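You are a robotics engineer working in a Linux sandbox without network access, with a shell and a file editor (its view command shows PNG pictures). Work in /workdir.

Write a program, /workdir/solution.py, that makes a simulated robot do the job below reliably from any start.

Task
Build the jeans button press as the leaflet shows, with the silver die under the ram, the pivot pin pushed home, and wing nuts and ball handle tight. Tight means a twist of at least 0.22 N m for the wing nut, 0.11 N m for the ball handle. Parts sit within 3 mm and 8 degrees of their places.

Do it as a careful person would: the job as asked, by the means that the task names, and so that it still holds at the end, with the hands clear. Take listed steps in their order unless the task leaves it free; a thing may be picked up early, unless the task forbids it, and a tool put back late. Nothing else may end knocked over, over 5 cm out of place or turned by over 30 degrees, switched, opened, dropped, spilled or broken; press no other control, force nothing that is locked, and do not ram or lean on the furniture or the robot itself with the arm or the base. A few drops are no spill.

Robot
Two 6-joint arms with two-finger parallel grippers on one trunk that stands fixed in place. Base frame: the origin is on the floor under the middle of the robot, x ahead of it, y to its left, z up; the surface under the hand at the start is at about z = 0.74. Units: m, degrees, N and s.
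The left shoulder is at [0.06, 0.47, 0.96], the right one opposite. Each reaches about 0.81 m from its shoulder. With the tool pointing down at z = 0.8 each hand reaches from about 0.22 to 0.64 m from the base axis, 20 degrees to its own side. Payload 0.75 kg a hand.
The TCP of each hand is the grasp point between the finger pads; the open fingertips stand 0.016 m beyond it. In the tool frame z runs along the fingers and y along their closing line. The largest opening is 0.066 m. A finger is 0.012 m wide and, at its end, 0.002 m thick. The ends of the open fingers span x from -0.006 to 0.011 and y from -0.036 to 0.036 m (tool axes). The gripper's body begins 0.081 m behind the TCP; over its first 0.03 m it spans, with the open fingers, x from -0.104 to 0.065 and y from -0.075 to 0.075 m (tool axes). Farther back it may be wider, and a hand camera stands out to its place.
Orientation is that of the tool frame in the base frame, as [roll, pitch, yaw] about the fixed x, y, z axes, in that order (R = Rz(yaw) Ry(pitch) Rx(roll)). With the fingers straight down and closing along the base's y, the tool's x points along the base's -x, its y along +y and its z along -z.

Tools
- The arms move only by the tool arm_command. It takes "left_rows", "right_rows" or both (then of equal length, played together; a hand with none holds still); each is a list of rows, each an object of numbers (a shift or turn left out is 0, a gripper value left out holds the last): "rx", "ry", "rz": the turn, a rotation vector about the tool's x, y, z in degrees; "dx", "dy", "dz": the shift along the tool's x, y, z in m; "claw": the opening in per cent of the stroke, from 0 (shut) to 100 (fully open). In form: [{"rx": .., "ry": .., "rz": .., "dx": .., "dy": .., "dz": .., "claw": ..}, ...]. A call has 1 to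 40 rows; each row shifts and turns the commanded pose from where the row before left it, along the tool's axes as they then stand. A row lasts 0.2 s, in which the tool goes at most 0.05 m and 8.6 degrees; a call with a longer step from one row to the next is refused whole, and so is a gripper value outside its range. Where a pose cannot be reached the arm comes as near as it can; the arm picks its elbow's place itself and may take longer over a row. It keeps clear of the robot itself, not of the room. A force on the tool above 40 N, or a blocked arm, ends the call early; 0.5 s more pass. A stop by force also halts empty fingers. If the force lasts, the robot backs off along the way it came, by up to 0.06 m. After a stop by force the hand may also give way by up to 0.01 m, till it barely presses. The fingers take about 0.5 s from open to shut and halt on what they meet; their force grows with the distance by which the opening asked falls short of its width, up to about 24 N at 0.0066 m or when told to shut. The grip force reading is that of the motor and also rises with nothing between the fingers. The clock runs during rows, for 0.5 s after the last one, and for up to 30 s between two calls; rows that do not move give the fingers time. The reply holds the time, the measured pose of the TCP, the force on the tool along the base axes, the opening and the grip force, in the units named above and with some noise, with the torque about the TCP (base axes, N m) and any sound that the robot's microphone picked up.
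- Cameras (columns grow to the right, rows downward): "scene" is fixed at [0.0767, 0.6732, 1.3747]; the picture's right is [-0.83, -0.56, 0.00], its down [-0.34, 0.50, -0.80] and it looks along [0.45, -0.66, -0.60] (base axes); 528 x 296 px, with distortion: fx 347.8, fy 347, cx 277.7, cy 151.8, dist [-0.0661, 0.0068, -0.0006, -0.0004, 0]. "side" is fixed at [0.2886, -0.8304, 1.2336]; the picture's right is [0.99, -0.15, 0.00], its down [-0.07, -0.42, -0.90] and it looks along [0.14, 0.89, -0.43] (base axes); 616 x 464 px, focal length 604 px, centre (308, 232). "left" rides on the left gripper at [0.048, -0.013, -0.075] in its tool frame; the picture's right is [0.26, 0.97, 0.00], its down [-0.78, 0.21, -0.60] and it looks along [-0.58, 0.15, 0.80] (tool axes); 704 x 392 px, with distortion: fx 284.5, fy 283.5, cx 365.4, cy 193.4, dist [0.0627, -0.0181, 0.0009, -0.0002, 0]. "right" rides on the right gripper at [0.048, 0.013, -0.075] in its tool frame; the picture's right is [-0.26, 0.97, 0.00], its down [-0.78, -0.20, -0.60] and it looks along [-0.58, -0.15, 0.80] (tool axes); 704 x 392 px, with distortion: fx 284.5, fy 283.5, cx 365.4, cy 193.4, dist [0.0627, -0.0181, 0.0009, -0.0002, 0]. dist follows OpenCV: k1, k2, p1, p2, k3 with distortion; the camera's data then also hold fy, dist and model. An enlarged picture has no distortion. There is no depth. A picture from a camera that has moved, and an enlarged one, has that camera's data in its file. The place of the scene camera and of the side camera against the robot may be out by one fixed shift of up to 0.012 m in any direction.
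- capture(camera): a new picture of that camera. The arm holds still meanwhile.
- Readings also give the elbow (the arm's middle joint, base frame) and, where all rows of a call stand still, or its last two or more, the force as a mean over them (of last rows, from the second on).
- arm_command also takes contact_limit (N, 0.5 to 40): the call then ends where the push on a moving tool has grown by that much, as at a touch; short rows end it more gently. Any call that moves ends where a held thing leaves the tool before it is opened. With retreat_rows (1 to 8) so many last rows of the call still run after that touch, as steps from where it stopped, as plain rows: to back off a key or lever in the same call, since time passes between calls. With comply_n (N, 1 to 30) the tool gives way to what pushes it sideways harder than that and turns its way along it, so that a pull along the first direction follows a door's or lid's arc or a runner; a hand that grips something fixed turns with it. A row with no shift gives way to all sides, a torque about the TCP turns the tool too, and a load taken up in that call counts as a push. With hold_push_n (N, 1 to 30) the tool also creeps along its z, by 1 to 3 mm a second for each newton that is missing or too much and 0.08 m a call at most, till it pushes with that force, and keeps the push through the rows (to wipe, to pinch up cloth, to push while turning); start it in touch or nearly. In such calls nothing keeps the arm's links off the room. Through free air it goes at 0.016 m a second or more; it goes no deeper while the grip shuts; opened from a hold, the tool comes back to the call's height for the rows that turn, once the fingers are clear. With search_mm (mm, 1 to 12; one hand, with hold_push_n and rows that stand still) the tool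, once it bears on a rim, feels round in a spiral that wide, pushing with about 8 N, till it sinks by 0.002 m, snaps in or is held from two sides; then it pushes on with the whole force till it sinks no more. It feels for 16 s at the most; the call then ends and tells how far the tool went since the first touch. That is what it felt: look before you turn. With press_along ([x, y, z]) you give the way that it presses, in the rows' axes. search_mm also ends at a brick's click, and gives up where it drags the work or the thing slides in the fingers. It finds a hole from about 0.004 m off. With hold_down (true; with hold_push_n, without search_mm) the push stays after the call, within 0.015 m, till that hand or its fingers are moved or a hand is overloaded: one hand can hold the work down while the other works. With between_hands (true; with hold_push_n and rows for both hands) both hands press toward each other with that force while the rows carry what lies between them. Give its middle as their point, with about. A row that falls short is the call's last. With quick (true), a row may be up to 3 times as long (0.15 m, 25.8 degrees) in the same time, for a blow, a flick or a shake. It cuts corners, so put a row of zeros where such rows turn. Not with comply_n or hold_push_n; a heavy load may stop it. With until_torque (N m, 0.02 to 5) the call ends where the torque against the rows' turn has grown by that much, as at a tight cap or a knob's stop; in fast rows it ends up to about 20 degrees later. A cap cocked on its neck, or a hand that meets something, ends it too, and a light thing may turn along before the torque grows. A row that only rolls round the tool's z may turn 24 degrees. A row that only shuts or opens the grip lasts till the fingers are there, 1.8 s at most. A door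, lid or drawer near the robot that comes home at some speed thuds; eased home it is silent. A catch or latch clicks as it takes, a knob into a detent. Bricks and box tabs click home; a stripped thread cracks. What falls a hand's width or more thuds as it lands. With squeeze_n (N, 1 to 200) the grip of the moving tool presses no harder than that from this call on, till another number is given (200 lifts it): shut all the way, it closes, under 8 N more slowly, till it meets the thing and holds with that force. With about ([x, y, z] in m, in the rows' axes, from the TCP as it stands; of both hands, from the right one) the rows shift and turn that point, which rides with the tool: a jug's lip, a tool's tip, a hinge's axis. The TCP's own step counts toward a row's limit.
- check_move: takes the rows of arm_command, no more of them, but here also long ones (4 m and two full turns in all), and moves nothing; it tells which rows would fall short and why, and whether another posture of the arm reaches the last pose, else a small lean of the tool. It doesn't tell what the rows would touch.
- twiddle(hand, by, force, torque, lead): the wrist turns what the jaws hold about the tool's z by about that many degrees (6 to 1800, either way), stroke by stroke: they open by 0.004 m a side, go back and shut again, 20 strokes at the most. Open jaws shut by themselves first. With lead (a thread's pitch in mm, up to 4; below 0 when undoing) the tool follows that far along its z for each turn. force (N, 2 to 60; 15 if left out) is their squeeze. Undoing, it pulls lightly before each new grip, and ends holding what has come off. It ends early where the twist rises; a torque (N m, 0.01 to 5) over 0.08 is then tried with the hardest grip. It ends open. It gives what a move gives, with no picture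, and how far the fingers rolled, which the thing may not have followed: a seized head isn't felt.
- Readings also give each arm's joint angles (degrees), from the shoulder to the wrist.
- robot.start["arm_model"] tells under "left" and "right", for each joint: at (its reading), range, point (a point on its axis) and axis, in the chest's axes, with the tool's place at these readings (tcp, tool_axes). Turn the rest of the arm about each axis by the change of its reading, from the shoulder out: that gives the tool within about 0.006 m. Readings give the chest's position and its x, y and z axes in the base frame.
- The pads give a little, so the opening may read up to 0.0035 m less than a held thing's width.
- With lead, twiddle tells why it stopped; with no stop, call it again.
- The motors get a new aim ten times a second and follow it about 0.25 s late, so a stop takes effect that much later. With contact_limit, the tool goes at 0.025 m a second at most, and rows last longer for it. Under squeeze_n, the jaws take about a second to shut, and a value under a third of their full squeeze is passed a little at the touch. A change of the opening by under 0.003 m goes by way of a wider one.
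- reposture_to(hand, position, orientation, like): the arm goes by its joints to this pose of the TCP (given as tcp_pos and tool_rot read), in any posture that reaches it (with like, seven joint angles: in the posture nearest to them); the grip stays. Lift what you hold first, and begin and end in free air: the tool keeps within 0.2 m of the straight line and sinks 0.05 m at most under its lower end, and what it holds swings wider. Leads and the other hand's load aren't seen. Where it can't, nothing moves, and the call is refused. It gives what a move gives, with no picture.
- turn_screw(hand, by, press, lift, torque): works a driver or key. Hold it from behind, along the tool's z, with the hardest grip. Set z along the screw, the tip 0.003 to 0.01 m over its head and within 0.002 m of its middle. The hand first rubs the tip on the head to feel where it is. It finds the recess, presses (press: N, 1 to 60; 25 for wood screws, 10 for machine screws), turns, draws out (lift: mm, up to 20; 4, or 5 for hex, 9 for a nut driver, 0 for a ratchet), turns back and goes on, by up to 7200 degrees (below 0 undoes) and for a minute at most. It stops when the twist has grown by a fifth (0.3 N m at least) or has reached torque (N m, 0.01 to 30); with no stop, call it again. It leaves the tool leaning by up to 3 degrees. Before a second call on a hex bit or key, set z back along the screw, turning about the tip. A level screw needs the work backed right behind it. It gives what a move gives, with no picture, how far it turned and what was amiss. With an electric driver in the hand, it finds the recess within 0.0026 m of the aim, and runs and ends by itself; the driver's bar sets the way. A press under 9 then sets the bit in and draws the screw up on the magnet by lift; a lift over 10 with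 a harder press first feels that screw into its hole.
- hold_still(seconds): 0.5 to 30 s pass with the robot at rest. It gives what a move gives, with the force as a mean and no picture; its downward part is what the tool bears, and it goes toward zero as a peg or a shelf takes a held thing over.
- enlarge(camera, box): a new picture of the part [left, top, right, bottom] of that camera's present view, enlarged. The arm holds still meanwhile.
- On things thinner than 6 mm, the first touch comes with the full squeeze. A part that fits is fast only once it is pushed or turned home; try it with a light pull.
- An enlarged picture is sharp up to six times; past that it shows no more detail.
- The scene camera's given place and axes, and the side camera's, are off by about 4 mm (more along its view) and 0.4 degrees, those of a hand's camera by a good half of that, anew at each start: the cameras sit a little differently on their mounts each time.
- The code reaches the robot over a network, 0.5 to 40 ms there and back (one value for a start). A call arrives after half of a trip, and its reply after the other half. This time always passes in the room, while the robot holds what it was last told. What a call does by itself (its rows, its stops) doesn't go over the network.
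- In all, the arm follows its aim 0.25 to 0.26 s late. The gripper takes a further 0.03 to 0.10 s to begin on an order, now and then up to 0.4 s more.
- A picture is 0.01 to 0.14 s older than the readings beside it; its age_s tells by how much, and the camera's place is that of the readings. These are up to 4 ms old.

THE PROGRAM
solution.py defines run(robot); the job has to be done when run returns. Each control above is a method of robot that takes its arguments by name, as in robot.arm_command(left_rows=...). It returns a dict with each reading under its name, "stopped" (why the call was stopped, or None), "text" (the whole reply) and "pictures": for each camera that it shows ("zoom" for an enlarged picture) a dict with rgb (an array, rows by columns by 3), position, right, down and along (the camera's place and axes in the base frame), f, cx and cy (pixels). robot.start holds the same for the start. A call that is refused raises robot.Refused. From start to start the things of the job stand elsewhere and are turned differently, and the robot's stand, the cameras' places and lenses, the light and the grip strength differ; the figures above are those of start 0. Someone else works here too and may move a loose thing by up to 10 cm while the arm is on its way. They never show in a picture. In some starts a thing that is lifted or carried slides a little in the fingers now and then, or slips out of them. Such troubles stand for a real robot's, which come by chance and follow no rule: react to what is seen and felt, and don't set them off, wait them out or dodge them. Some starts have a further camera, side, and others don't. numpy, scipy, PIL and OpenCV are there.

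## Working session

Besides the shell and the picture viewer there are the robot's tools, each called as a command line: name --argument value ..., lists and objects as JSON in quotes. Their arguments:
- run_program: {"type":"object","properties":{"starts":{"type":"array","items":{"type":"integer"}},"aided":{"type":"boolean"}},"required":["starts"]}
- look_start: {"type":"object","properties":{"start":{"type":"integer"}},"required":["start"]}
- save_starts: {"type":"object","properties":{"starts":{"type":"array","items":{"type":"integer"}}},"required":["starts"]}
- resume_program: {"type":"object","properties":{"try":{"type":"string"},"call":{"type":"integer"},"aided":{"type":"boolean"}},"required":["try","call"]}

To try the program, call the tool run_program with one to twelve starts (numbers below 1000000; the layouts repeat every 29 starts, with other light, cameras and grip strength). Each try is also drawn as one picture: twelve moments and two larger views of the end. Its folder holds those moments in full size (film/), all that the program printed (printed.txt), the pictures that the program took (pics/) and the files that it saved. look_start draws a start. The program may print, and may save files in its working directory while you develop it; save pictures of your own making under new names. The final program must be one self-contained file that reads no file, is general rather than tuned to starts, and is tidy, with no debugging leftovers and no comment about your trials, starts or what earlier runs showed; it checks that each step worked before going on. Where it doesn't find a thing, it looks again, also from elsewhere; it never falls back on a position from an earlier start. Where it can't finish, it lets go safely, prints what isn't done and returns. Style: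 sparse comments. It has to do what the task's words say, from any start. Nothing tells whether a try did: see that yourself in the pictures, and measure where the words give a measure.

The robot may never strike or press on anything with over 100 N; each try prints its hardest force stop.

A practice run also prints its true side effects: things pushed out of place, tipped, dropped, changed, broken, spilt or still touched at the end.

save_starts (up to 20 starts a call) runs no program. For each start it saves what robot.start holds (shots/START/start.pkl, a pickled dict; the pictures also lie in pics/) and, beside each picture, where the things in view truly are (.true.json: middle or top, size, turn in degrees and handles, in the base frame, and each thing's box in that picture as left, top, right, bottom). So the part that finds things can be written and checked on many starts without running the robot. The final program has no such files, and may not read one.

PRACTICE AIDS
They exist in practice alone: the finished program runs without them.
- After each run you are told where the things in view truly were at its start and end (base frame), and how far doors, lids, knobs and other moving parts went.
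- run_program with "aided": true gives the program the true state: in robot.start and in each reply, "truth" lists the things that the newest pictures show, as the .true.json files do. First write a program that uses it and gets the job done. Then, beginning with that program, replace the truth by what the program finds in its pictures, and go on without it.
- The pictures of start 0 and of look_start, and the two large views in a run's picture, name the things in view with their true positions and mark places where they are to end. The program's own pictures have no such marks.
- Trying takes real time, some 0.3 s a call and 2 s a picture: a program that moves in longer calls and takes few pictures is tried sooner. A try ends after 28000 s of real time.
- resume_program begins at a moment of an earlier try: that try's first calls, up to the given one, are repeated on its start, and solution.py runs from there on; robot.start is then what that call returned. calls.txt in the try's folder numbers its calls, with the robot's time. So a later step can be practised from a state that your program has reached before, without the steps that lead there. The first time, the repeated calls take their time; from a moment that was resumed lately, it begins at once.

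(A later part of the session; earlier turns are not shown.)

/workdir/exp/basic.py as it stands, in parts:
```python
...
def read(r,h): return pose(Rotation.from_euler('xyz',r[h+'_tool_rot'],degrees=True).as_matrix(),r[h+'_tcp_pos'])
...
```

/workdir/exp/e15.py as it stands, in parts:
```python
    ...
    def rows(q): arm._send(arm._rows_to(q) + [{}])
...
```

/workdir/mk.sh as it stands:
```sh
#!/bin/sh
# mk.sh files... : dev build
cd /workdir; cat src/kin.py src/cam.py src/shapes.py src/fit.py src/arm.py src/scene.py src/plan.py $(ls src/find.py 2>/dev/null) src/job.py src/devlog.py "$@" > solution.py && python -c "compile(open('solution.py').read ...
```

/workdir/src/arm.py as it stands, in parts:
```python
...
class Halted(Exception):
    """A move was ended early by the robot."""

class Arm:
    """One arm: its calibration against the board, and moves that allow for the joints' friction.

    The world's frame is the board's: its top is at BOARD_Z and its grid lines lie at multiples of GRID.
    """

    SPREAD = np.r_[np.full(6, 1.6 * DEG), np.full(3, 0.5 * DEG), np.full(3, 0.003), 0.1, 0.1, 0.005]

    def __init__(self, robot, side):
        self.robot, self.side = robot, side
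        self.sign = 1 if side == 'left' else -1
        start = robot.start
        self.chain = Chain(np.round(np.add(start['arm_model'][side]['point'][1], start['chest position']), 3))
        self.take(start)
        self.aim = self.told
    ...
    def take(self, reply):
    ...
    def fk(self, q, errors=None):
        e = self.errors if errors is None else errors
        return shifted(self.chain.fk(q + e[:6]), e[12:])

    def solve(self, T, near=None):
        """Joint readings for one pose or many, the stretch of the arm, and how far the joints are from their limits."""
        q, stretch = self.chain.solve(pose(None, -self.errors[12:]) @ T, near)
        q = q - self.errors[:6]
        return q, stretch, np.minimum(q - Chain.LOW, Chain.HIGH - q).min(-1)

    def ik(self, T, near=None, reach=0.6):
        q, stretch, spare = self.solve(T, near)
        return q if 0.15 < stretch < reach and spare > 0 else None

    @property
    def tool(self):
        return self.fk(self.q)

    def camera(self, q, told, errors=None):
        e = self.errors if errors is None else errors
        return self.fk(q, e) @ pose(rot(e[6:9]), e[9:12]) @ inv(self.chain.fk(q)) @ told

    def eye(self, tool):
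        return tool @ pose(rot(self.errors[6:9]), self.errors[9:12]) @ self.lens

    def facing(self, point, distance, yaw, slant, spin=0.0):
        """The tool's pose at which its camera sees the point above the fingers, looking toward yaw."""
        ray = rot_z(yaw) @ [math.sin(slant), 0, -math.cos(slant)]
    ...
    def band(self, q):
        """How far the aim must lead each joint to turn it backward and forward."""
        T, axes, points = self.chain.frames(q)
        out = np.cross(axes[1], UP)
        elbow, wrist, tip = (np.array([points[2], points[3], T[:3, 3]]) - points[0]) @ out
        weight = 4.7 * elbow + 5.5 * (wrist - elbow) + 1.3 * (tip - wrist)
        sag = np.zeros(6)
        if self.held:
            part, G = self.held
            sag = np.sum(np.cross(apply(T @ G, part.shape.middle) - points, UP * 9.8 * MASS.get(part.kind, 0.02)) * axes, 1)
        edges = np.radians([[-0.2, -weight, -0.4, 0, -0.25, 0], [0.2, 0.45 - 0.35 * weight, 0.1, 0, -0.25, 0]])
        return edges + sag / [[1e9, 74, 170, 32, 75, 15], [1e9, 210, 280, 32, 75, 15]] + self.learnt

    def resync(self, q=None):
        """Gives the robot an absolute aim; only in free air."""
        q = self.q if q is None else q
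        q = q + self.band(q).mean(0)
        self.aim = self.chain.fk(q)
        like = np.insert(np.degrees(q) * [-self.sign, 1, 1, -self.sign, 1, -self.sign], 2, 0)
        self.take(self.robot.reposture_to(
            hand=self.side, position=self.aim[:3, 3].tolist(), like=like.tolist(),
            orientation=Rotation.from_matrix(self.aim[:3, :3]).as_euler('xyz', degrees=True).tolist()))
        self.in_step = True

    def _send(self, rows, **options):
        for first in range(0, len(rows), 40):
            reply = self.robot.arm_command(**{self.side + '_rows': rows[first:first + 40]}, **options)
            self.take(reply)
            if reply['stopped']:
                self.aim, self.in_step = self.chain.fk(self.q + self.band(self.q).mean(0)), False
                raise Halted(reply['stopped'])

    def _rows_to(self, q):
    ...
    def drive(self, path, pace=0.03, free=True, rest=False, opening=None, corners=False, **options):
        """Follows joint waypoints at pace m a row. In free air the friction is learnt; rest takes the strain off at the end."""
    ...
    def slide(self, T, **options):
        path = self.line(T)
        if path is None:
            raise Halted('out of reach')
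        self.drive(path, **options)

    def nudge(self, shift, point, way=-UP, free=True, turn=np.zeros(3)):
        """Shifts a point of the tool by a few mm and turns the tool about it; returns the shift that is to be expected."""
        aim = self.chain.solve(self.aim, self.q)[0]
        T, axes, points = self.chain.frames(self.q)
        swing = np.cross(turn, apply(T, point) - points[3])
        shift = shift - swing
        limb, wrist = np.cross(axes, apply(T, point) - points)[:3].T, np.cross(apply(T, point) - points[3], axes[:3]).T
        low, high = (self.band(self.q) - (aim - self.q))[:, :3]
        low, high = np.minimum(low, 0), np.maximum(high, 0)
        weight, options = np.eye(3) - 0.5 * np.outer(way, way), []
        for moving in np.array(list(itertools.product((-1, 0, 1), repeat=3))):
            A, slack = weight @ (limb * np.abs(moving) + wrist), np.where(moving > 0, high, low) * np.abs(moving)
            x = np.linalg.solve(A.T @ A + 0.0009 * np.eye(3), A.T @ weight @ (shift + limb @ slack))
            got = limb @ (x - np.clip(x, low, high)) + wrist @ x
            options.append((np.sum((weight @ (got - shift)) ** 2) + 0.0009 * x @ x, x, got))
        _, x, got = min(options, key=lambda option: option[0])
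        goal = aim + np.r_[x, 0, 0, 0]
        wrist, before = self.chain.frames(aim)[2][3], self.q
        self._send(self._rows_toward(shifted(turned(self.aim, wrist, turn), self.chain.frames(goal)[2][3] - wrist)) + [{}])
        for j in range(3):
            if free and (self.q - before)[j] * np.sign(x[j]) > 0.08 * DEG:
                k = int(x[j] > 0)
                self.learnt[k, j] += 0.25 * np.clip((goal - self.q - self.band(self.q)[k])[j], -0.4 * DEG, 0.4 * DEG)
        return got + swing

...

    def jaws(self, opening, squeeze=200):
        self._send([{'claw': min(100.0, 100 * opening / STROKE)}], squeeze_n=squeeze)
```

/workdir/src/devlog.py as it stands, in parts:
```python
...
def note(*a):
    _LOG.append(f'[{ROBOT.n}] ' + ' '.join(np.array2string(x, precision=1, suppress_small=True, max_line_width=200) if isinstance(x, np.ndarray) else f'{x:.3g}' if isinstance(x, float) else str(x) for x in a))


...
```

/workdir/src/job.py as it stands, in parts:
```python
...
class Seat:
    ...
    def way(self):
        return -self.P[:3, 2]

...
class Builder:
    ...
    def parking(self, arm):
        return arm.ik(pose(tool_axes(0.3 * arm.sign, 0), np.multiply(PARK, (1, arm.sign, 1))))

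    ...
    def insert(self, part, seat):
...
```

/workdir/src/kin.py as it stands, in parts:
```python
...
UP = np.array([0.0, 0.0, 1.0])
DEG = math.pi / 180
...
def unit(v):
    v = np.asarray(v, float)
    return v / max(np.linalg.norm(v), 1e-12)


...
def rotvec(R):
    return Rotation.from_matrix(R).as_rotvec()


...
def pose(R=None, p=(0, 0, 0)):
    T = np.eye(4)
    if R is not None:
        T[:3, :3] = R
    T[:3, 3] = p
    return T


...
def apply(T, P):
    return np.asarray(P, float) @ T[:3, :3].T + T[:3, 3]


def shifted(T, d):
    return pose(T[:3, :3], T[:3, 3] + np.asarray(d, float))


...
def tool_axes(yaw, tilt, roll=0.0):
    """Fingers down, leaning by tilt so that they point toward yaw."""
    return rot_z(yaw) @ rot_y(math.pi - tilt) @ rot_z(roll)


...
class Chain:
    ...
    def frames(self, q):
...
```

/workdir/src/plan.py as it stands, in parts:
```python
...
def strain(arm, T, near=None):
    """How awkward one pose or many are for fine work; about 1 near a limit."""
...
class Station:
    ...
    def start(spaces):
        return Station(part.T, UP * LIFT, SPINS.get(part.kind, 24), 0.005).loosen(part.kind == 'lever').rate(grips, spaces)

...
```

```bash
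cd /workdir && cat runs/018_start0/notes.txt | cut -c1-200
```

```text
[3] row 0 dq  0.02  0.08  0.01  0.01  0.00  0.02 | lag  0.05 -0.38  0.06  0.17  0.01  0.24
[4] row 0 dq  0.01  0.01  0.04 -0.00 -0.00 -0.00 | lag  0.04 -0.39  0.02  0.17  0.01  0.24
[5] row band dq  0.00 -0.05 -0.37 -0.01  0.98  0.17 | lag  0.04 -1.34  0.40  0.19 -0.97  0.08
[6] row band dq -0.01  0.22 -0.07  0.07 -0.38  0.02 | lag  0.05 -0.56  0.47  0.12 -0.59  0.06
[7] row band dq  0.01  0.01 -0.01 -0.17  0.02  0.06 | lag  0.05 -1.58  0.48  0.30 -0.61  0.01
[8] row band dq  0.02 -0.03  0.17  0.16 -0.21 -0.01 | lag  0.03 -0.55  0.31  0.13 -0.40  0.01
[9] row band dq  0.00 -0.02  0.17 -0.10  0.15  0.00 | lag  0.03 -1.53  0.15  0.23 -0.54  0.01
[10] row band dq -0.00  0.04  0.64  0.26 -0.63 -0.12 | lag  0.03 -0.57 -0.50 -0.03  0.09  0.13
[11] row sh dq  0.01  0.01  0.01 -0.03 -0.09 -0.05 | lag  0.02 -0.43 -0.51 -0.00  0.18  0.18
[12] row sh dq  0.01  0.15  0.04  0.03  0.20  0.03 | lag  0.01 -0.43 -0.54 -0.03 -0.02  0.15
[13] row sh dq -0.02  0.21 -0.04 -0.00  0.01 -0.04 | lag  0.03 -0.49 -0.50 -0.02 -0.03  0.19
[14] row sh dq -0.01  0.01  0.01  0.10 -0.12 -0.06 | lag  0.04 -0.35 -0.52 -0.12  0.10  0.25
[15] row sh dq  0.00  0.25  0.00 -0.02  0.12 -0.01 | lag  0.04 -0.45 -0.52 -0.11 -0.02  0.26
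[16] row sh dq  0.01  0.12 -0.00  0.02 -0.01  0.00 | lag  0.03 -0.42 -0.52 -0.13 -0.01  0.26
[17] row sh dq -0.00  0.02  0.00  0.05 -0.01 -0.02 | lag  0.04 -0.30 -0.52 -0.18  0.01  0.28
[18] row sh dq -0.01  0.22 -0.01  0.01 -0.01  0.01 | lag  0.05 -0.37 -0.51 -0.19  0.01  0.27
[19] row el dq  0.00  0.01  0.00 -0.00 -0.01 -0.00 | lag  0.04 -0.38 -0.39 -0.19  0.02  0.27
[20] row el dq -0.01  0.04 -0.03  0.02  0.03  0.01 | lag  0.05 -0.41 -0.25 -0.21 -0.01  0.26
[21] row el dq -0.02  0.00  0.24  0.03 -0.09 -0.03 | lag  0.07 -0.42 -0.37 -0.24  0.08  0.29
[22] row el dq  0.03  0.13 -0.03 -0.46  0.07  0.19 | lag  0.04 -0.55 -0.22  0.22  0.01  0.10
[23] row el dq  0.00  0.01  0.02  0.04 -0.01 -0.01 | lag  0.04 -0.56 -0.12  0.19  0.02  0.11
[24] row el dq  0.01  0.01  0.20  0.08  0.03  0.01 | lag  0.02 -0.56 -0.20  0.10 -0.01  0.10
[25] row el dq  0.00  0.02  0.02 -0.00 -0.01 -0.00 | lag  0.02 -0.58 -0.10  0.10 -0.00  0.10
[26] row el dq -0.00  0.05 -0.03  0.00 -0.01 -0.00 | lag  0.02 -0.63  0.04  0.10  0.01  0.11
[27] row w+ dq  0.05  0.02  0.02  0.03  0.02  0.03 | lag  0.05 -0.65  0.02  0.19  0.10  0.20
[28] row w+ dq  0.01 -0.02  0.05  0.46  0.12  0.01 | lag  0.12 -0.63 -0.02 -0.15  0.11  0.30
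[29] row w+ dq  0.01  0.00  0.05  0.01 -0.02  0.01 | lag  0.19 -0.63 -0.07 -0.05  0.24  0.41
[30] row w+ dq  0.17  0.02  0.14  0.02  0.01  0.19 | lag  0.10 -0.66 -0.21  0.05  0.35  0.34
[31] row w+ dq  0.25  0.03 -0.01 -0.11 -0.01  0.61 | lag -0.07 -0.68 -0.20  0.28  0.48 -0.15
[32] row w+ dq  0.01 -0.02  0.10  0.43  0.12 -0.01 | lag  0.00 -0.66 -0.30 -0.03  0.48 -0.03
[33] row w+ dq -0.01  0.02  0.26 -0.01  0.06  0.02 | lag  0.09 -0.68 -0.56  0.10  0.54  0.08
[34] row w+ dq  0.19  0.01  0.11 -0.04  0.32  0.37 | lag -0.01 -0.69 -0.67  0.27  0.34 -0.18
[35] row w- dq  0.00  0.04 -0.08  0.01  0.21 -0.03 | lag -0.09 -0.73 -0.59  0.14  0.01 -0.27
[36] row w- dq  0.00 -0.01 -0.02 -0.02 -0.03 -0.01 | lag -0.17 -0.72 -0.57  0.04 -0.08 -0.38
[37] row w- dq -0.01  0.01 -0.01  0.02 -0.07 -0.06 | lag -0.24 -0.73 -0.57 -0.10 -0.13 -0.44
[38] row w- dq -0.22  0.01 -0.05 -0.00  0.02 -0.12 | lag -0.10 -0.74 -0.52 -0.22 -0.27 -0.44
[39] row w- dq -0.08 -0.02 -0.11 -0.40 -0.02 -0.43 | lag -0.10 -0.72 -0.41  0.05 -0.37 -0.13
[40] row w- dq -0.10  0.01 -0.04  0.04 -0.00 -0.15 | lag -0.08 -0.73 -0.36 -0.11 -0.48 -0.10
[41] row w- dq -0.18  0.05 -0.05  0.04 -0.10 -0.32 | lag  0.02 -0.79 -0.31 -0.27 -0.51  0.10
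[42] row w- dq  0.00 -0.00  0.01 -0.52 -0.40 -0.00 | lag -0.07 -0.78 -0.32  0.13 -0.23 -0.02
[43] row w- dq  0.01  0.01  0.01 -0.05 -0.01  0.02 | lag -0.16 -0.80 -0.33  0.06 -0.35 -0.15
[44] row w- dq -0.18  0.02  0.00  0.02 -0.16 -0.27 | lag -0.06 -0.81 -0.33 -0.07 -0.30  0.00
[47] dir 0 dq  0.02  0.16  0.09  0.18  0.39  0.16 | lag  0.12 -0.48 -0.01  0.21  0.01  0.10
[48] dir 0 dq  0.00  0.01  0.02 -0.00 -0.00 -0.00 | lag  0.12 -0.49 -0.02  0.21  0.01  0.10
[49] dir band dq  0.00 -0.01  0.02  0.19  0.15  0.09 | lag  0.12 -1.47 -0.04  0.01 -0.14  0.01
[50] dir band dq  0.02  0.00  0.12  0.09 -0.02  0.04 | lag  0.10 -0.48 -0.16 -0.07 -0.12 -0.03
[51] dir band dq -0.03 -0.02  0.03 -0.18  0.15  0.01 | lag  0.13 -1.46 -0.18  0.10 -0.27 -0.04
[52] dir band dq  0.01  0.01 -0.01  0.10 -0.01  0.02 | lag  0.12 -0.47 -0.18  0.00 -0.26 -0.06
[53] dir band dq -0.02  0.01 -0.00 -0.10  0.11  0.04 | lag  0.13 -1.49 -0.17  0.10 -0.37 -0.10
[54] dir band dq  0.01  0.01  0.11  0.10 -0.40  0.02 | lag  0.12 -0.49 -0.28 -0.00  0.03 -0.12
[55] dir sh dq  0.04  0.03  0.02  0.01 -0.07  0.01 | lag  0.08 -0.37 -0.30 -0.01  0.10 -0.13
[56] dir sh dq  0.01  0.26  0.02  0.18  0.07 -0.42 | lag  0.07 -0.48 -0.32 -0.19  0.02  0.29
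[57] dir sh dq -0.01  0.03 -0.01  0.04  0.03 -0.05 | lag  0.08 -0.36 -0.31 -0.23 -0.01  0.35
[58] dir sh dq -0.00  0.23  0.03  0.00 -0.00  0.01 | lag  0.08 -0.44 -0.34 -0.24 -0.01  0.34
[59] dir sh dq -0.01  0.04  0.01  0.05 -0.02 -0.03 | lag  0.10 -0.33 -0.35 -0.29  0.01  0.36
[60] dir sh dq -0.01  0.28 -0.04  0.02  0.02 -0.03 | lag  0.11 -0.45 -0.32 -0.31 -0.01  0.39
[61] dir sh dq  0.01  0.03 -0.00  0.00 -0.02  0.00 | lag  0.10 -0.33 -0.32 -0.31  0.01  0.39
[62] dir sh dq  0.03  0.28 -0.00 -0.02 -0.01  0.02 | lag  0.07 -0.47 -0.32 -0.29  0.02  0.37
[63] dir el dq -0.00  0.02  0.00  0.02  0.02  0.01 | lag  0.08 -0.48 -0.20 -0.31 -0.00  0.36
[64] dir el dq -0.02 -0.01  0.06 -0.39  0.03  0.09 | lag  0.09 -0.48 -0.14  0.08 -0.03  0.27
[65] dir el dq  0.00 -0.00  0.04  0.08 -0.01 -0.01 | lag  0.09 -0.48 -0.06 -0.00 -0.02  0.28
[66] dir el dq  0.00  0.03  0.00  0.00  0.01 -0.00 | lag  0.08 -0.50  0.06 -0.00 -0.03  0.29
[67] dir el dq  0.01  0.06  0.37  0.02 -0.03  0.03 | lag  0.07 -0.56 -0.20 -0.02 -0.00  0.26
[68] dir el dq  0.00  0.00  0.07 -0.00  0.01 -0.01 | lag  0.07 -0.57 -0.15 -0.01 -0.01  0.26
[69] dir el dq -0.01 -0.05  0.07  0.02  0.02  0.00 | lag  0.08 -0.52 -0.10 -0.03 -0.03  0.26
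[70] dir el dq  0.01  0.04  0.03 -0.02  0.03 -0.02 | lag  0.07 -0.56 -0.01 -0.01 -0.07  0.28
[71] dir w+ dq  0.02 -0.01  0.09  0.01 -0.03  0.00 | lag  0.13 -0.54 -0.10  0.10  0.08  0.40
[72] dir w+ dq  0.13  0.01  0.10  0.02  0.01  0.13 | lag  0.08 -0.56 -0.20  0.20  0.20  0.40
[73] dir w+ dq  0.02  0.04 -0.01  0.25  0.07  0.37 | lag  0.14 -0.60 -0.19  0.07  0.25  0.15
[74] dir w+ dq  0.11 -0.03  0.07 -0.00 -0.01  0.21 | lag  0.11 -0.57 -0.26  0.20  0.37  0.06
[75] dir w+ dq  0.02  0.05 -0.01  0.43  0.20 -0.00 | lag  0.17 -0.62 -0.26 -0.11  0.30  0.18
[76] dir w+ dq  0.01 -0.00  0.03 -0.00  0.00 -0.00 | lag  0.24 -0.62 -0.29  0.01  0.41  0.30
[77] dir w+ dq  0.25 -0.01  0.09 -0.05  0.03  0.26 | lag  0.07 -0.61 -0.38  0.18  0.50  0.16
[78] dir w+ dq  0.11  0.03 -0.03  0.04  0.24  0.24 | lag  0.04 -0.64 -0.35  0.26  0.38  0.04
[79] dir w- dq  0.00 -0.06  0.07 -0.02  0.25  0.09 | lag -0.04 -0.58 -0.42  0.16  0.01 -0.17
[80] dir w- dq  0.00 -0.00 -0.01 -0.02  0.12 -0.02 | lag -0.13 -0.58 -0.41  0.07 -0.23 -0.27
[81] dir w- dq -0.08  0.07 -0.07  0.04 -0.24 -0.18 | lag -0.12 -0.64 -0.34 -0.09 -0.11 -0.21
[82] dir w- dq  0.01 -0.02  0.05 -0.19 -0.16  0.02 | lag -0.21 -0.63 -0.39 -0.02 -0.07 -0.35
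[83] dir w- dq -0.15  0.01  0.01 -0.01  0.00 -0.02 | lag -0.14 -0.64 -0.40 -0.13 -0.19 -0.44
[84] dir w- dq -0.17  0.04 -0.10  0.01  0.06 -0.19 | lag -0.05 -0.68 -0.31 -0.26 -0.36 -0.37
[85] dir w- dq  0.01  0.01  0.07 -0.47 -0.55 -0.38 | lag -0.14 -0.69 -0.38  0.09  0.07 -0.11
[86] dir w- dq -0.09  0.01 -0.06 -0.04  0.32  0.01 | lag -0.13 -0.70 -0.32  0.01 -0.37 -0.24
[87] dir w- dq -0.12  0.01 -0.02  0.02 -0.12 -0.24 | lag -0.08 -0.71 -0.30 -0.13 -0.37 -0.12
[88] dir w- dq -0.09  0.05 -0.02 -0.00 -0.06 -0.11 | lag -0.07 -0.76 -0.28 -0.24 -0.43 -0.13
[88] cpu 0.805 clock 71.9
```

```bash
cd /workdir
python - <<'EOF'
p='/workdir/src/arm.py'; s=open(p).read()
a=s.index("    def resync(self"); b=s.index("    def _send(self")
s=s[:a]+'''    def _order(self, aim):
        """Gives the motors these angles; for short ways only."""
        self.aim = self.chain.fk(aim)
        like = np.insert(np.degrees(aim) * [-self.sign, 1, 1, -self.sign, 1, -self.sign], 2, 0)
        self._check(self.robot.reposture_to(
            hand=self.side, position=self.aim[:3, 3].tolist(), like=like.tolist(),
            orientation=Rotation.from_matrix(self.aim[:3, :3]).as_euler('xyz', degrees=True).tolist()))
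        self.in_step = True

    def resync(self):
        self._order(self.q + self.band(self.q).mean(0))

    def _check(self, reply):
        self.take(reply)
        if reply['stopped']:
            self.aim, self.in_step = self.chain.fk(self.q + self.band(self.q).mean(0)), False
            raise Halted(reply['stopped'])

'''+s[b:]
s=s.replace("""            reply = self.robot.arm_command(**{self.side + '_rows': rows[first:first + 40]}, **options)
            self.take(reply)
            if reply['stopped']:
                self.aim, self.in_step = self.chain.fk(self.q + self.band(self.q).mean(0)), False
                raise Halted(reply['stopped'])
""","""            self._check(self.robot.arm_command(**{self.side + '_rows': rows[first:first + 40]}, **options))
""")
s=s.replace("edges = np.radians([[-0.2, -weight, -0.4, 0, -0.25, 0], [0.2, 0.45 - 0.35 * weight, 0.1, 0, -0.25, 0]])",
            "edges = np.radians([[-0.13, -weight, -0.55, 0, -0.25, -0.1], [0.13, 0.45 - 0.35 * weight, -0.05, 0, 0.05, 0.1]])")
a=s.index("    def nudge(self"); b=s.index("    def jaws(self")
s=s[:a]+'''    def levers(self, point):
        """How a point of the tool shifts and turns with each joint."""
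        T, axes, points = self.chain.frames(self.q)
        return np.vstack([np.cross(axes, apply(T, point) - points).T, axes.T])

    def step(self, change, free=True, keep=0.5):
        """Turns the joints a little; keep is the share of their last shortfall that is still pushed for."""
        before, (low, high) = self.q, self.band(self.q)
        aim, sign = self.chain.solve(self.aim, before)[0], np.sign(change) * (np.abs(change) > 0.02 * DEG)
        edge = np.where(sign > 0, high, low)
        lead = change + keep * sign * np.maximum(sign * (aim - before - edge), 0)
        aim = np.where(sign == 0, aim, before + edge + lead)
        self._order(aim)
        left = (lead - self.q + before) * sign
        moved = (self.q - before) * sign > 0.4 * self.STICK
        gain = free * np.where(moved, 0.35, 0.3 * (left > 1.3 * self.STICK)) * np.abs(sign)
        self.learnt[(sign > 0).astype(int), np.arange(6)] += gain * sign * np.clip(left, -0.6 * DEG, 0.6 * DEG)

    def nudge(self, shift, turn, point, weights, free=True, keep=0.5):
        """Shifts and turns the tool a little about a point, with the joints whose sticking matters least."""
        A, wanted = weights @ self.levers(point), weights @ np.r_[shift, turn]
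        lag = self.chain.solve(self.aim, self.q)[0] - self.q
        low, high = self.band(self.q)
        options = []
        for moving in itertools.product((0, 1), (0, 1), (0, 1), (0, 1), (0, 1), (1,)):
            B = A * moving
            change = np.linalg.solve(B.T @ B + np.eye(6) / (3 * DEG) ** 2, B.T @ wanted)
            slack = np.maximum(np.where(change > 0, high - lag, lag - low), 0)
            doubt = (0.3 * self.STICK) ** 2 + (0.12 * slack) ** 2 + (self.heavy and change[1] < 0) * np.eye(6)[1]
            options.append((np.sum((B @ change - wanted) ** 2) + np.sum(B * B, 0) @ doubt, change))
        self.step(min(options[1:], key=lambda option: option[0])[1], free, keep)

    def miss(self, T, point):
        """The shift of a point of the tool, and the turn, that would bring it to T."""
        now = self.tool
        return apply(T, point) - apply(now, point), rotvec(T[:3, :3] @ now[:3, :3].T)

    def settle(self, T, within=0.001, point=(0.003, 0, 0.012), tries=8):
        """Corrects till the given point of the tool is that near its place in T."""
        for _ in range(tries):
            shift, turn = self.miss(T, point)
            if np.linalg.norm(shift) < within:
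                return True
            self.nudge(shift * min(1, 0.008 / np.linalg.norm(shift)), turn, point, weights(0.5, 1.2))
        return False

'''+s[b:]
s=s.replace('''    SPREAD = np.r_''','''    STICK = np.radians([0.2, 0.28, 0.35, 0.45, 0.35, 0.45])
    SPREAD = np.r_''')
s=s.replace('''    @property
    def tool(self):''','''    @property
    def heavy(self):
        return bool(self.held) and self.held[0].kind == 'frame'

    @property
    def tool(self):''')
s=s.replace('''class Arm:''','''def weights(across, tilt, way=UP, along=None, twist=None):
    """Weights for a shift and a turn that matter from so many mm and degrees on, across and along a way."""
    A, W = np.outer(way, way), np.zeros((6, 6))
    W[:3, :3] = ((np.eye(3) - A) / across + A / (along or across)) * 1000
    W[3:, 3:] = ((np.eye(3) - np.outer(UP, UP)) / tilt + np.outer(UP, UP) / (twist or tilt)) / DEG
    return W


class Arm:''')
open(p,'w').write(s)
EOF
cat > exp/e16.py <<'EOF'


def main(robot):
    b = Builder(robot); rng = np.random.default_rng(int(robot.start['left_tcp_pos'][0] * 1e4))
    for arm in b.arms: arm.resync(); arm.drive([b.parking(arm)])
    arm = b.arms[1]; point = np.array([.003, 0, .014])
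    for k in range(8):
        while True:
            T = pose(tool_axes(rng.uniform(0, 1.5), rng.uniform(5, 60) * DEG, rng.choice([0, np.pi])), [rng.uniform(.4, .52), rng.uniform(-.25, 0), rng.uniform(.93, .96)])
            if strain(arm, T) < 2: break
        arm.drive([arm.ik(shifted(T, UP * .014))]); arm.slide(shifted(T, UP * .008), pace=.004)
        line = unit(arm.levers(point)[:3, 1]); trace = []
        for n in range(24):
            shift, turn = arm.miss(T, point)
            gap = -shift[2]; aside = shift - line * shift[2] / line[2]
            trace.append('%.1f/%.1f' % (np.linalg.norm(aside) * 1e3, gap * 1e3))
            if gap < -.002: break
            if np.linalg.norm(aside) > .0006 + .1 * max(gap - .004, 0) and gap > .0015:
                arm.nudge(aside + line * min(gap - .004, 0), turn, point, weights(.3, 1.2, line, 2.5)); trace[-1] += 'T'
            else: arm.step(np.eye(6)[1] * .0022 / np.linalg.norm(arm.levers(point)[:3, 1]))
        note('tilt', round(math.degrees(math.acos(-T[2, 2]))), ' '.join(trace), 'turn', np.degrees(turn))
        T = shifted(T, rng.normal(0, .003, 3)); n0 = robot.n
        ok = arm.settle(T); note('   settle', ok, robot.n - n0, arm.miss(T, point)[0] * 1e3, np.degrees(arm.miss(T, point)[1]))
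    note(np.degrees(arm.learnt))
EOF
./mk.sh exp/e16.py
```

```text
(no output)
```

run_program --starts '[0,13]' --aided true

```text
start 0: the program ran to its end; ended at 141 s after 121 calls; force stops 0; side effects: none; picture: runs/019_start0/film.png
truly, at the start (base frame, m): press frame middle [0.456, -0.292, 0.831], turned 91.0 degrees; washer middle [0.322, 0.075, 0.755], turned -90.0 degrees; washer middle [0.322, 0.025, 0.755], turned -90.0 degrees; button die middle [0.568, 0.231, 0.759], turned 135.0 degrees; rivet die middle [0.408, 0.153, 0.759], turned 6.0 degrees; eyelet die middle [0.286, -0.073, 0.759], turned -98.0 degrees; return spring middle [0.535, 0.317, 0.759], turned 120.0 degrees; press ram middle [0.35, 0.357, 0.783], turned 77.0 degrees; press lever middle [0.614, -0.109, 0.756], turned -105.0 degrees; pivot pin middle [0.378, -0.21, 0.754], turned -90.0 degrees; wing nut middle [0.329, 0.139, 0.755], turned 107.0 degrees; wing nut middle [0.581, 0.037, 0.755], turned 42.0 degrees; ball handle middle [0.613, -0.348, 0.763], turned 122.0 degrees; press base middle [0.479, -0.02, 0.765], turned -90.0 degrees; grey project board middle [0.482, -0.02, 0.758], turned -90.0 degrees
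truly, at the end (base frame, m): press frame middle [0.456, -0.292, 0.831], turned 91.0 degrees; washer middle [0.322, 0.075, 0.755], turned -90.0 degrees; washer middle [0.322, 0.025, 0.755], turned -90.0 degrees; button die middle [0.568, 0.231, 0.759], turned 135.0 degrees; rivet die middle [0.408, 0.153, 0.759], turned 6.0 degrees; eyelet die middle [0.286, -0.073, 0.759], turned -98.0 degrees; return spring middle [0.535, 0.317, 0.759], turned 120.0 degrees; press ram middle [0.35, 0.357, 0.783], turned 77.0 degrees; press lever middle [0.614, -0.109, 0.756], turned -105.0 degrees; pivot pin middle [0.378, -0.21, 0.754], turned -90.0 degrees; wing nut middle [0.329, 0.139, 0.755], turned 107.0 degrees; wing nut middle [0.581, 0.037, 0.755], turned 42.0 degrees; ball handle middle [0.613, -0.348, 0.763], turned 122.0 degrees; press base middle [0.479, -0.02, 0.765], turned -90.0 degrees; grey project board middle [0.482, -0.02, 0.758], turned -90.0 degrees; button press leaflet middle [0.815, 0.003, 0.873], turned -91.0 degrees

start 13: the program ran to its end; ended at 133 s after 115 calls; force stops 0; side effects: none; picture: runs/019_start13/film.png
truly, at the start (base frame, m): press frame middle [0.591, -0.372, 0.831], turned -92.0 degrees; washer middle [0.322, -0.025, 0.755], turned -90.0 degrees; washer middle [0.322, -0.075, 0.755], turned -90.0 degrees; button die middle [0.396, 0.01, 0.759], turned 26.0 degrees; rivet die middle [0.383, 0.089, 0.759], turned 146.0 degrees; eyelet die middle [0.531, 0.245, 0.753], turned 112.0 degrees; return spring middle [0.581, 0.168, 0.759], turned -15.0 degrees; press ram middle [0.409, 0.267, 0.749], turned -1.0 degrees; press lever middle [0.384, -0.122, 0.756], turned -90.0 degrees; pivot pin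 middle [0.378, -0.31, 0.754], turned -90.0 degrees; wing nut middle [0.536, 0.116, 0.755], turned 176.0 degrees; wing nut middle [0.3, -0.296, 0.755], turned -42.0 degrees; ball handle middle [0.31, -0.205, 0.763], turned 41.0 degrees; press base middle [0.479, -0.12, 0.765], turned -90.0 degrees; grey project board middle [0.482, -0.12, 0.758], turned -90.0 degrees
truly, at the end (base frame, m): press frame middle [0.591, -0.372, 0.831], turned -92.0 degrees; washer middle [0.322, -0.025, 0.755], turned -90.0 degrees; washer middle [0.322, -0.075, 0.755], turned -90.0 degrees; button die middle [0.396, 0.01, 0.759], turned 26.0 degrees; rivet die middle [0.383, 0.089, 0.759], turned 146.0 degrees; eyelet die middle [0.531, 0.245, 0.753], turned 112.0 degrees; return spring middle [0.581, 0.168, 0.759], turned -15.0 degrees; press ram middle [0.409, 0.267, 0.749], turned -1.0 degrees; press lever middle [0.384, -0.122, 0.756], turned -90.0 degrees; pivot pin middle [0.378, -0.31, 0.754], turned -90.0 degrees; wing nut middle [0.536, 0.116, 0.755], turned 176.0 degrees; wing nut middle [0.3, -0.296, 0.755], turned -42.0 degrees; ball handle middle [0.31, -0.205, 0.763], turned 41.0 degrees; press base middle [0.479, -0.12, 0.765], turned -90.0 degrees; grey project board middle [0.482, -0.12, 0.758], turned -90.0 degrees; button press leaflet middle [0.823, -0.074, 0.873], turned -89.0 degrees
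```

```bash
cd /workdir && cat runs/019_start*/notes.txt | cut -c1-330
```

```text
[12] tilt 10 0.8/9.5 1.8/7.9T 0.2/6.0 0.3/4.5 0.4/3.3 0.4/-0.6 0.6/-2.2 turn [ 1.3 -0.2 -0.3]
[14]    settle True 2 [0.3 0.  0.4] [ 2.2 -1.  -0.1]
[23] tilt 19 1.2/9.4T 1.4/8.9T 0.3/7.5 1.0/3.1T 0.3/3.1 0.5/-0.3 0.2/-1.4 0.1/-4.6 turn [ 1.1 -0.9 -0. ]
[24]    settle True 1 [ 0.1 -0.9 -0. ] [ 0.5 -0.7  0. ]
[34] tilt 29 1.1/8.0T 1.2/7.2T 0.4/7.7 0.9/6.6 0.2/2.0 0.3/0.6 0.3/-1.7 0.3/-3.5 turn [ 0.5 -0.8  0. ]
[38]    settle True 4 [0.  0.1 0.2] [ 1.1 -1.9 -0.8]
[50] tilt 9 2.3/6.7T 0.8/9.0 0.8/9.1 0.7/8.8 1.4/6.9T 1.0/4.2T 0.7/3.6T 0.6/3.4T 0.6/3.2 1.2/-2.5 turn [ 0.6 -0.7 -0. ]
[56]    settle True 6 [-0.1 -0.2 -0.5] [ 1.2 -1.5  0.1]
[62] tilt 56 0.9/7.2 0.1/5.6 0.6/2.0 0.6/-0.8 1.1/-5.6 turn [ 0.9 -0.9 -0. ]
[65]    settle True 3 [-0.1  0.4  0.1] [-1.3  0.4 -1.5]
[74] tilt 54 1.0/9.4 2.2/6.8T 0.8/5.6 1.4/3.0T 0.4/4.2 0.6/1.1 0.2/-0.6 1.4/-4.6 turn [ 1.  -0.4  0. ]
[76]    settle True 2 [-0.3 -0.2  0.3] [2.1 1.4 3.4]
[102] tilt 42 1.7/9.9T 0.7/7.7 2.0/5.5T 0.8/4.5T 0.8/4.5T 0.7/4.4T 0.7/4.2T 1.4/3.9T 0.7/4.3T 1.3/2.7T 1.4/3.5T 1.0/2.9T 1.6/4.0T 1.6/2.5T 0.8/3.2T 0.9/3.2T 1.9/3.0T 0.9/2.2T 0.1/3.0 1.9/3.4T 1.2/0.6 0.6/0.4 0.3/-0.4 1.4/-4.5 turn [ 1.1 -1.   0.1]
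[105]    settle True 3 [-0.6 -0.5 -0.3] [ 0.2 -0.4 -0.6]
[119] tilt 6 1.8/6.7T 0.9/6.8T 0.9/6.7T 0.9/6.6T 0.9/6.5T 0.7/6.0 0.8/5.5T 0.4/5.3 0.6/2.2T 0.1/0.9 1.9/1.3 1.9/0.5 0.8/-3.4 turn [ 0.8 -0.3 -0.2]
[121]    settle True 2 [ 0.3 -0.5  0.2] [ 0.6 -0.9  0. ]
[121] [[-0.1  0.3 -0.3 -0.  -0.1  0. ]
 [ 0.   0.1  0.1  0.   0.2 -0.1]]
[121] cpu 0.843 clock 141
[16] tilt 40 0.7/9.7 0.7/9.5 0.4/8.4 0.7/6.9 1.2/6.0T 0.3/5.8 0.0/5.7 0.3/4.5 0.3/2.1 0.2/-0.1 0.6/-2.9 turn [ 0.7 -0.8 -0.3]
[21]    settle True 5 [-0.6 -0.   0. ] [ 1.7 -1.5  1. ]
[31] tilt 11 0.6/9.1 0.7/7.8 0.5/5.2 0.4/4.8 0.4/2.4 0.2/1.7 0.4/-0.3 0.2/-1.7 0.2/-4.5 turn [ 0.8 -0.7 -0.2]
[34]    settle True 3 [-0.3 -0.3 -0.3] [ 2.2 -2.2  0.3]
[44] tilt 15 0.2/6.2 0.5/6.2 1.0/2.0T 0.6/1.1 0.6/1.0 0.9/0.6 1.5/0.7 1.0/-3.4 turn [ 0.6 -0.5 -0.1]
[49]    settle True 5 [ 0.4 -0.4  0.2] [ 0.1 -1.2 -0.2]
[58] tilt 57 1.0/7.9T 0.8/8.9 1.7/8.0T 0.9/4.8T 0.4/4.9 0.7/1.4 2.0/-0.2 0.5/-3.9 turn [ 1.  -1.3 -0.1]
[62]    settle True 4 [-0.4 -0.2 -0. ] [-0.   0.6  0.6]
[70] tilt 58 0.9/8.0 1.2/5.4T 1.4/4.0T 0.1/3.6 1.5/2.7T 0.3/1.2 0.4/-2.8 turn [ 0.3 -0.8 -0.1]
[72]    settle True 2 [-0.5 -0.7 -0.4] [-0.9 -0.2 -0.5]
[85] tilt 34 1.4/8.7T 1.4/6.9T 1.0/6.5T 0.7/6.8 0.5/5.8 0.7/3.7T 1.3/3.0T 0.6/2.7 0.7/2.1T 0.5/1.1 0.7/-1.1 0.9/-3.2 turn [ 0.8 -0.7 -0.1]
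[87]    settle True 2 [-0.5  0.4  0. ] [ 0.6 -1.8 -0.2]
[97] tilt 57 1.9/7.3T 1.4/7.0T 1.3/6.2T 0.6/5.5 0.6/3.3T 1.6/1.1 1.1/0.7 1.4/-1.1 2.6/-4.7 turn [ 0.6 -1.4 -0.2]
[99]    settle True 2 [ 0.2 -0.4  0.8] [-1.1 -0.2 -0.8]
[112] tilt 38 1.5/7.4T 1.6/5.7T 1.1/5.8T 0.7/5.4 0.7/4.5T 1.1/4.8T 1.5/2.1T 0.4/2.4 1.5/1.8T 0.2/0.7 0.6/0.1 0.2/-3.4 turn [ 0.8 -0.  -0. ]
[115]    settle True 3 [-0.6  0.2  0.1] [ 2.3 -4.4 -2.5]
[115] [[-0.1 -0.1 -0.4 -0.2 -0.  -0.1]
 [ 0.   0.1  0.4  0.7  0.2  0. ]]
[115] cpu 0.863 clock 133
```

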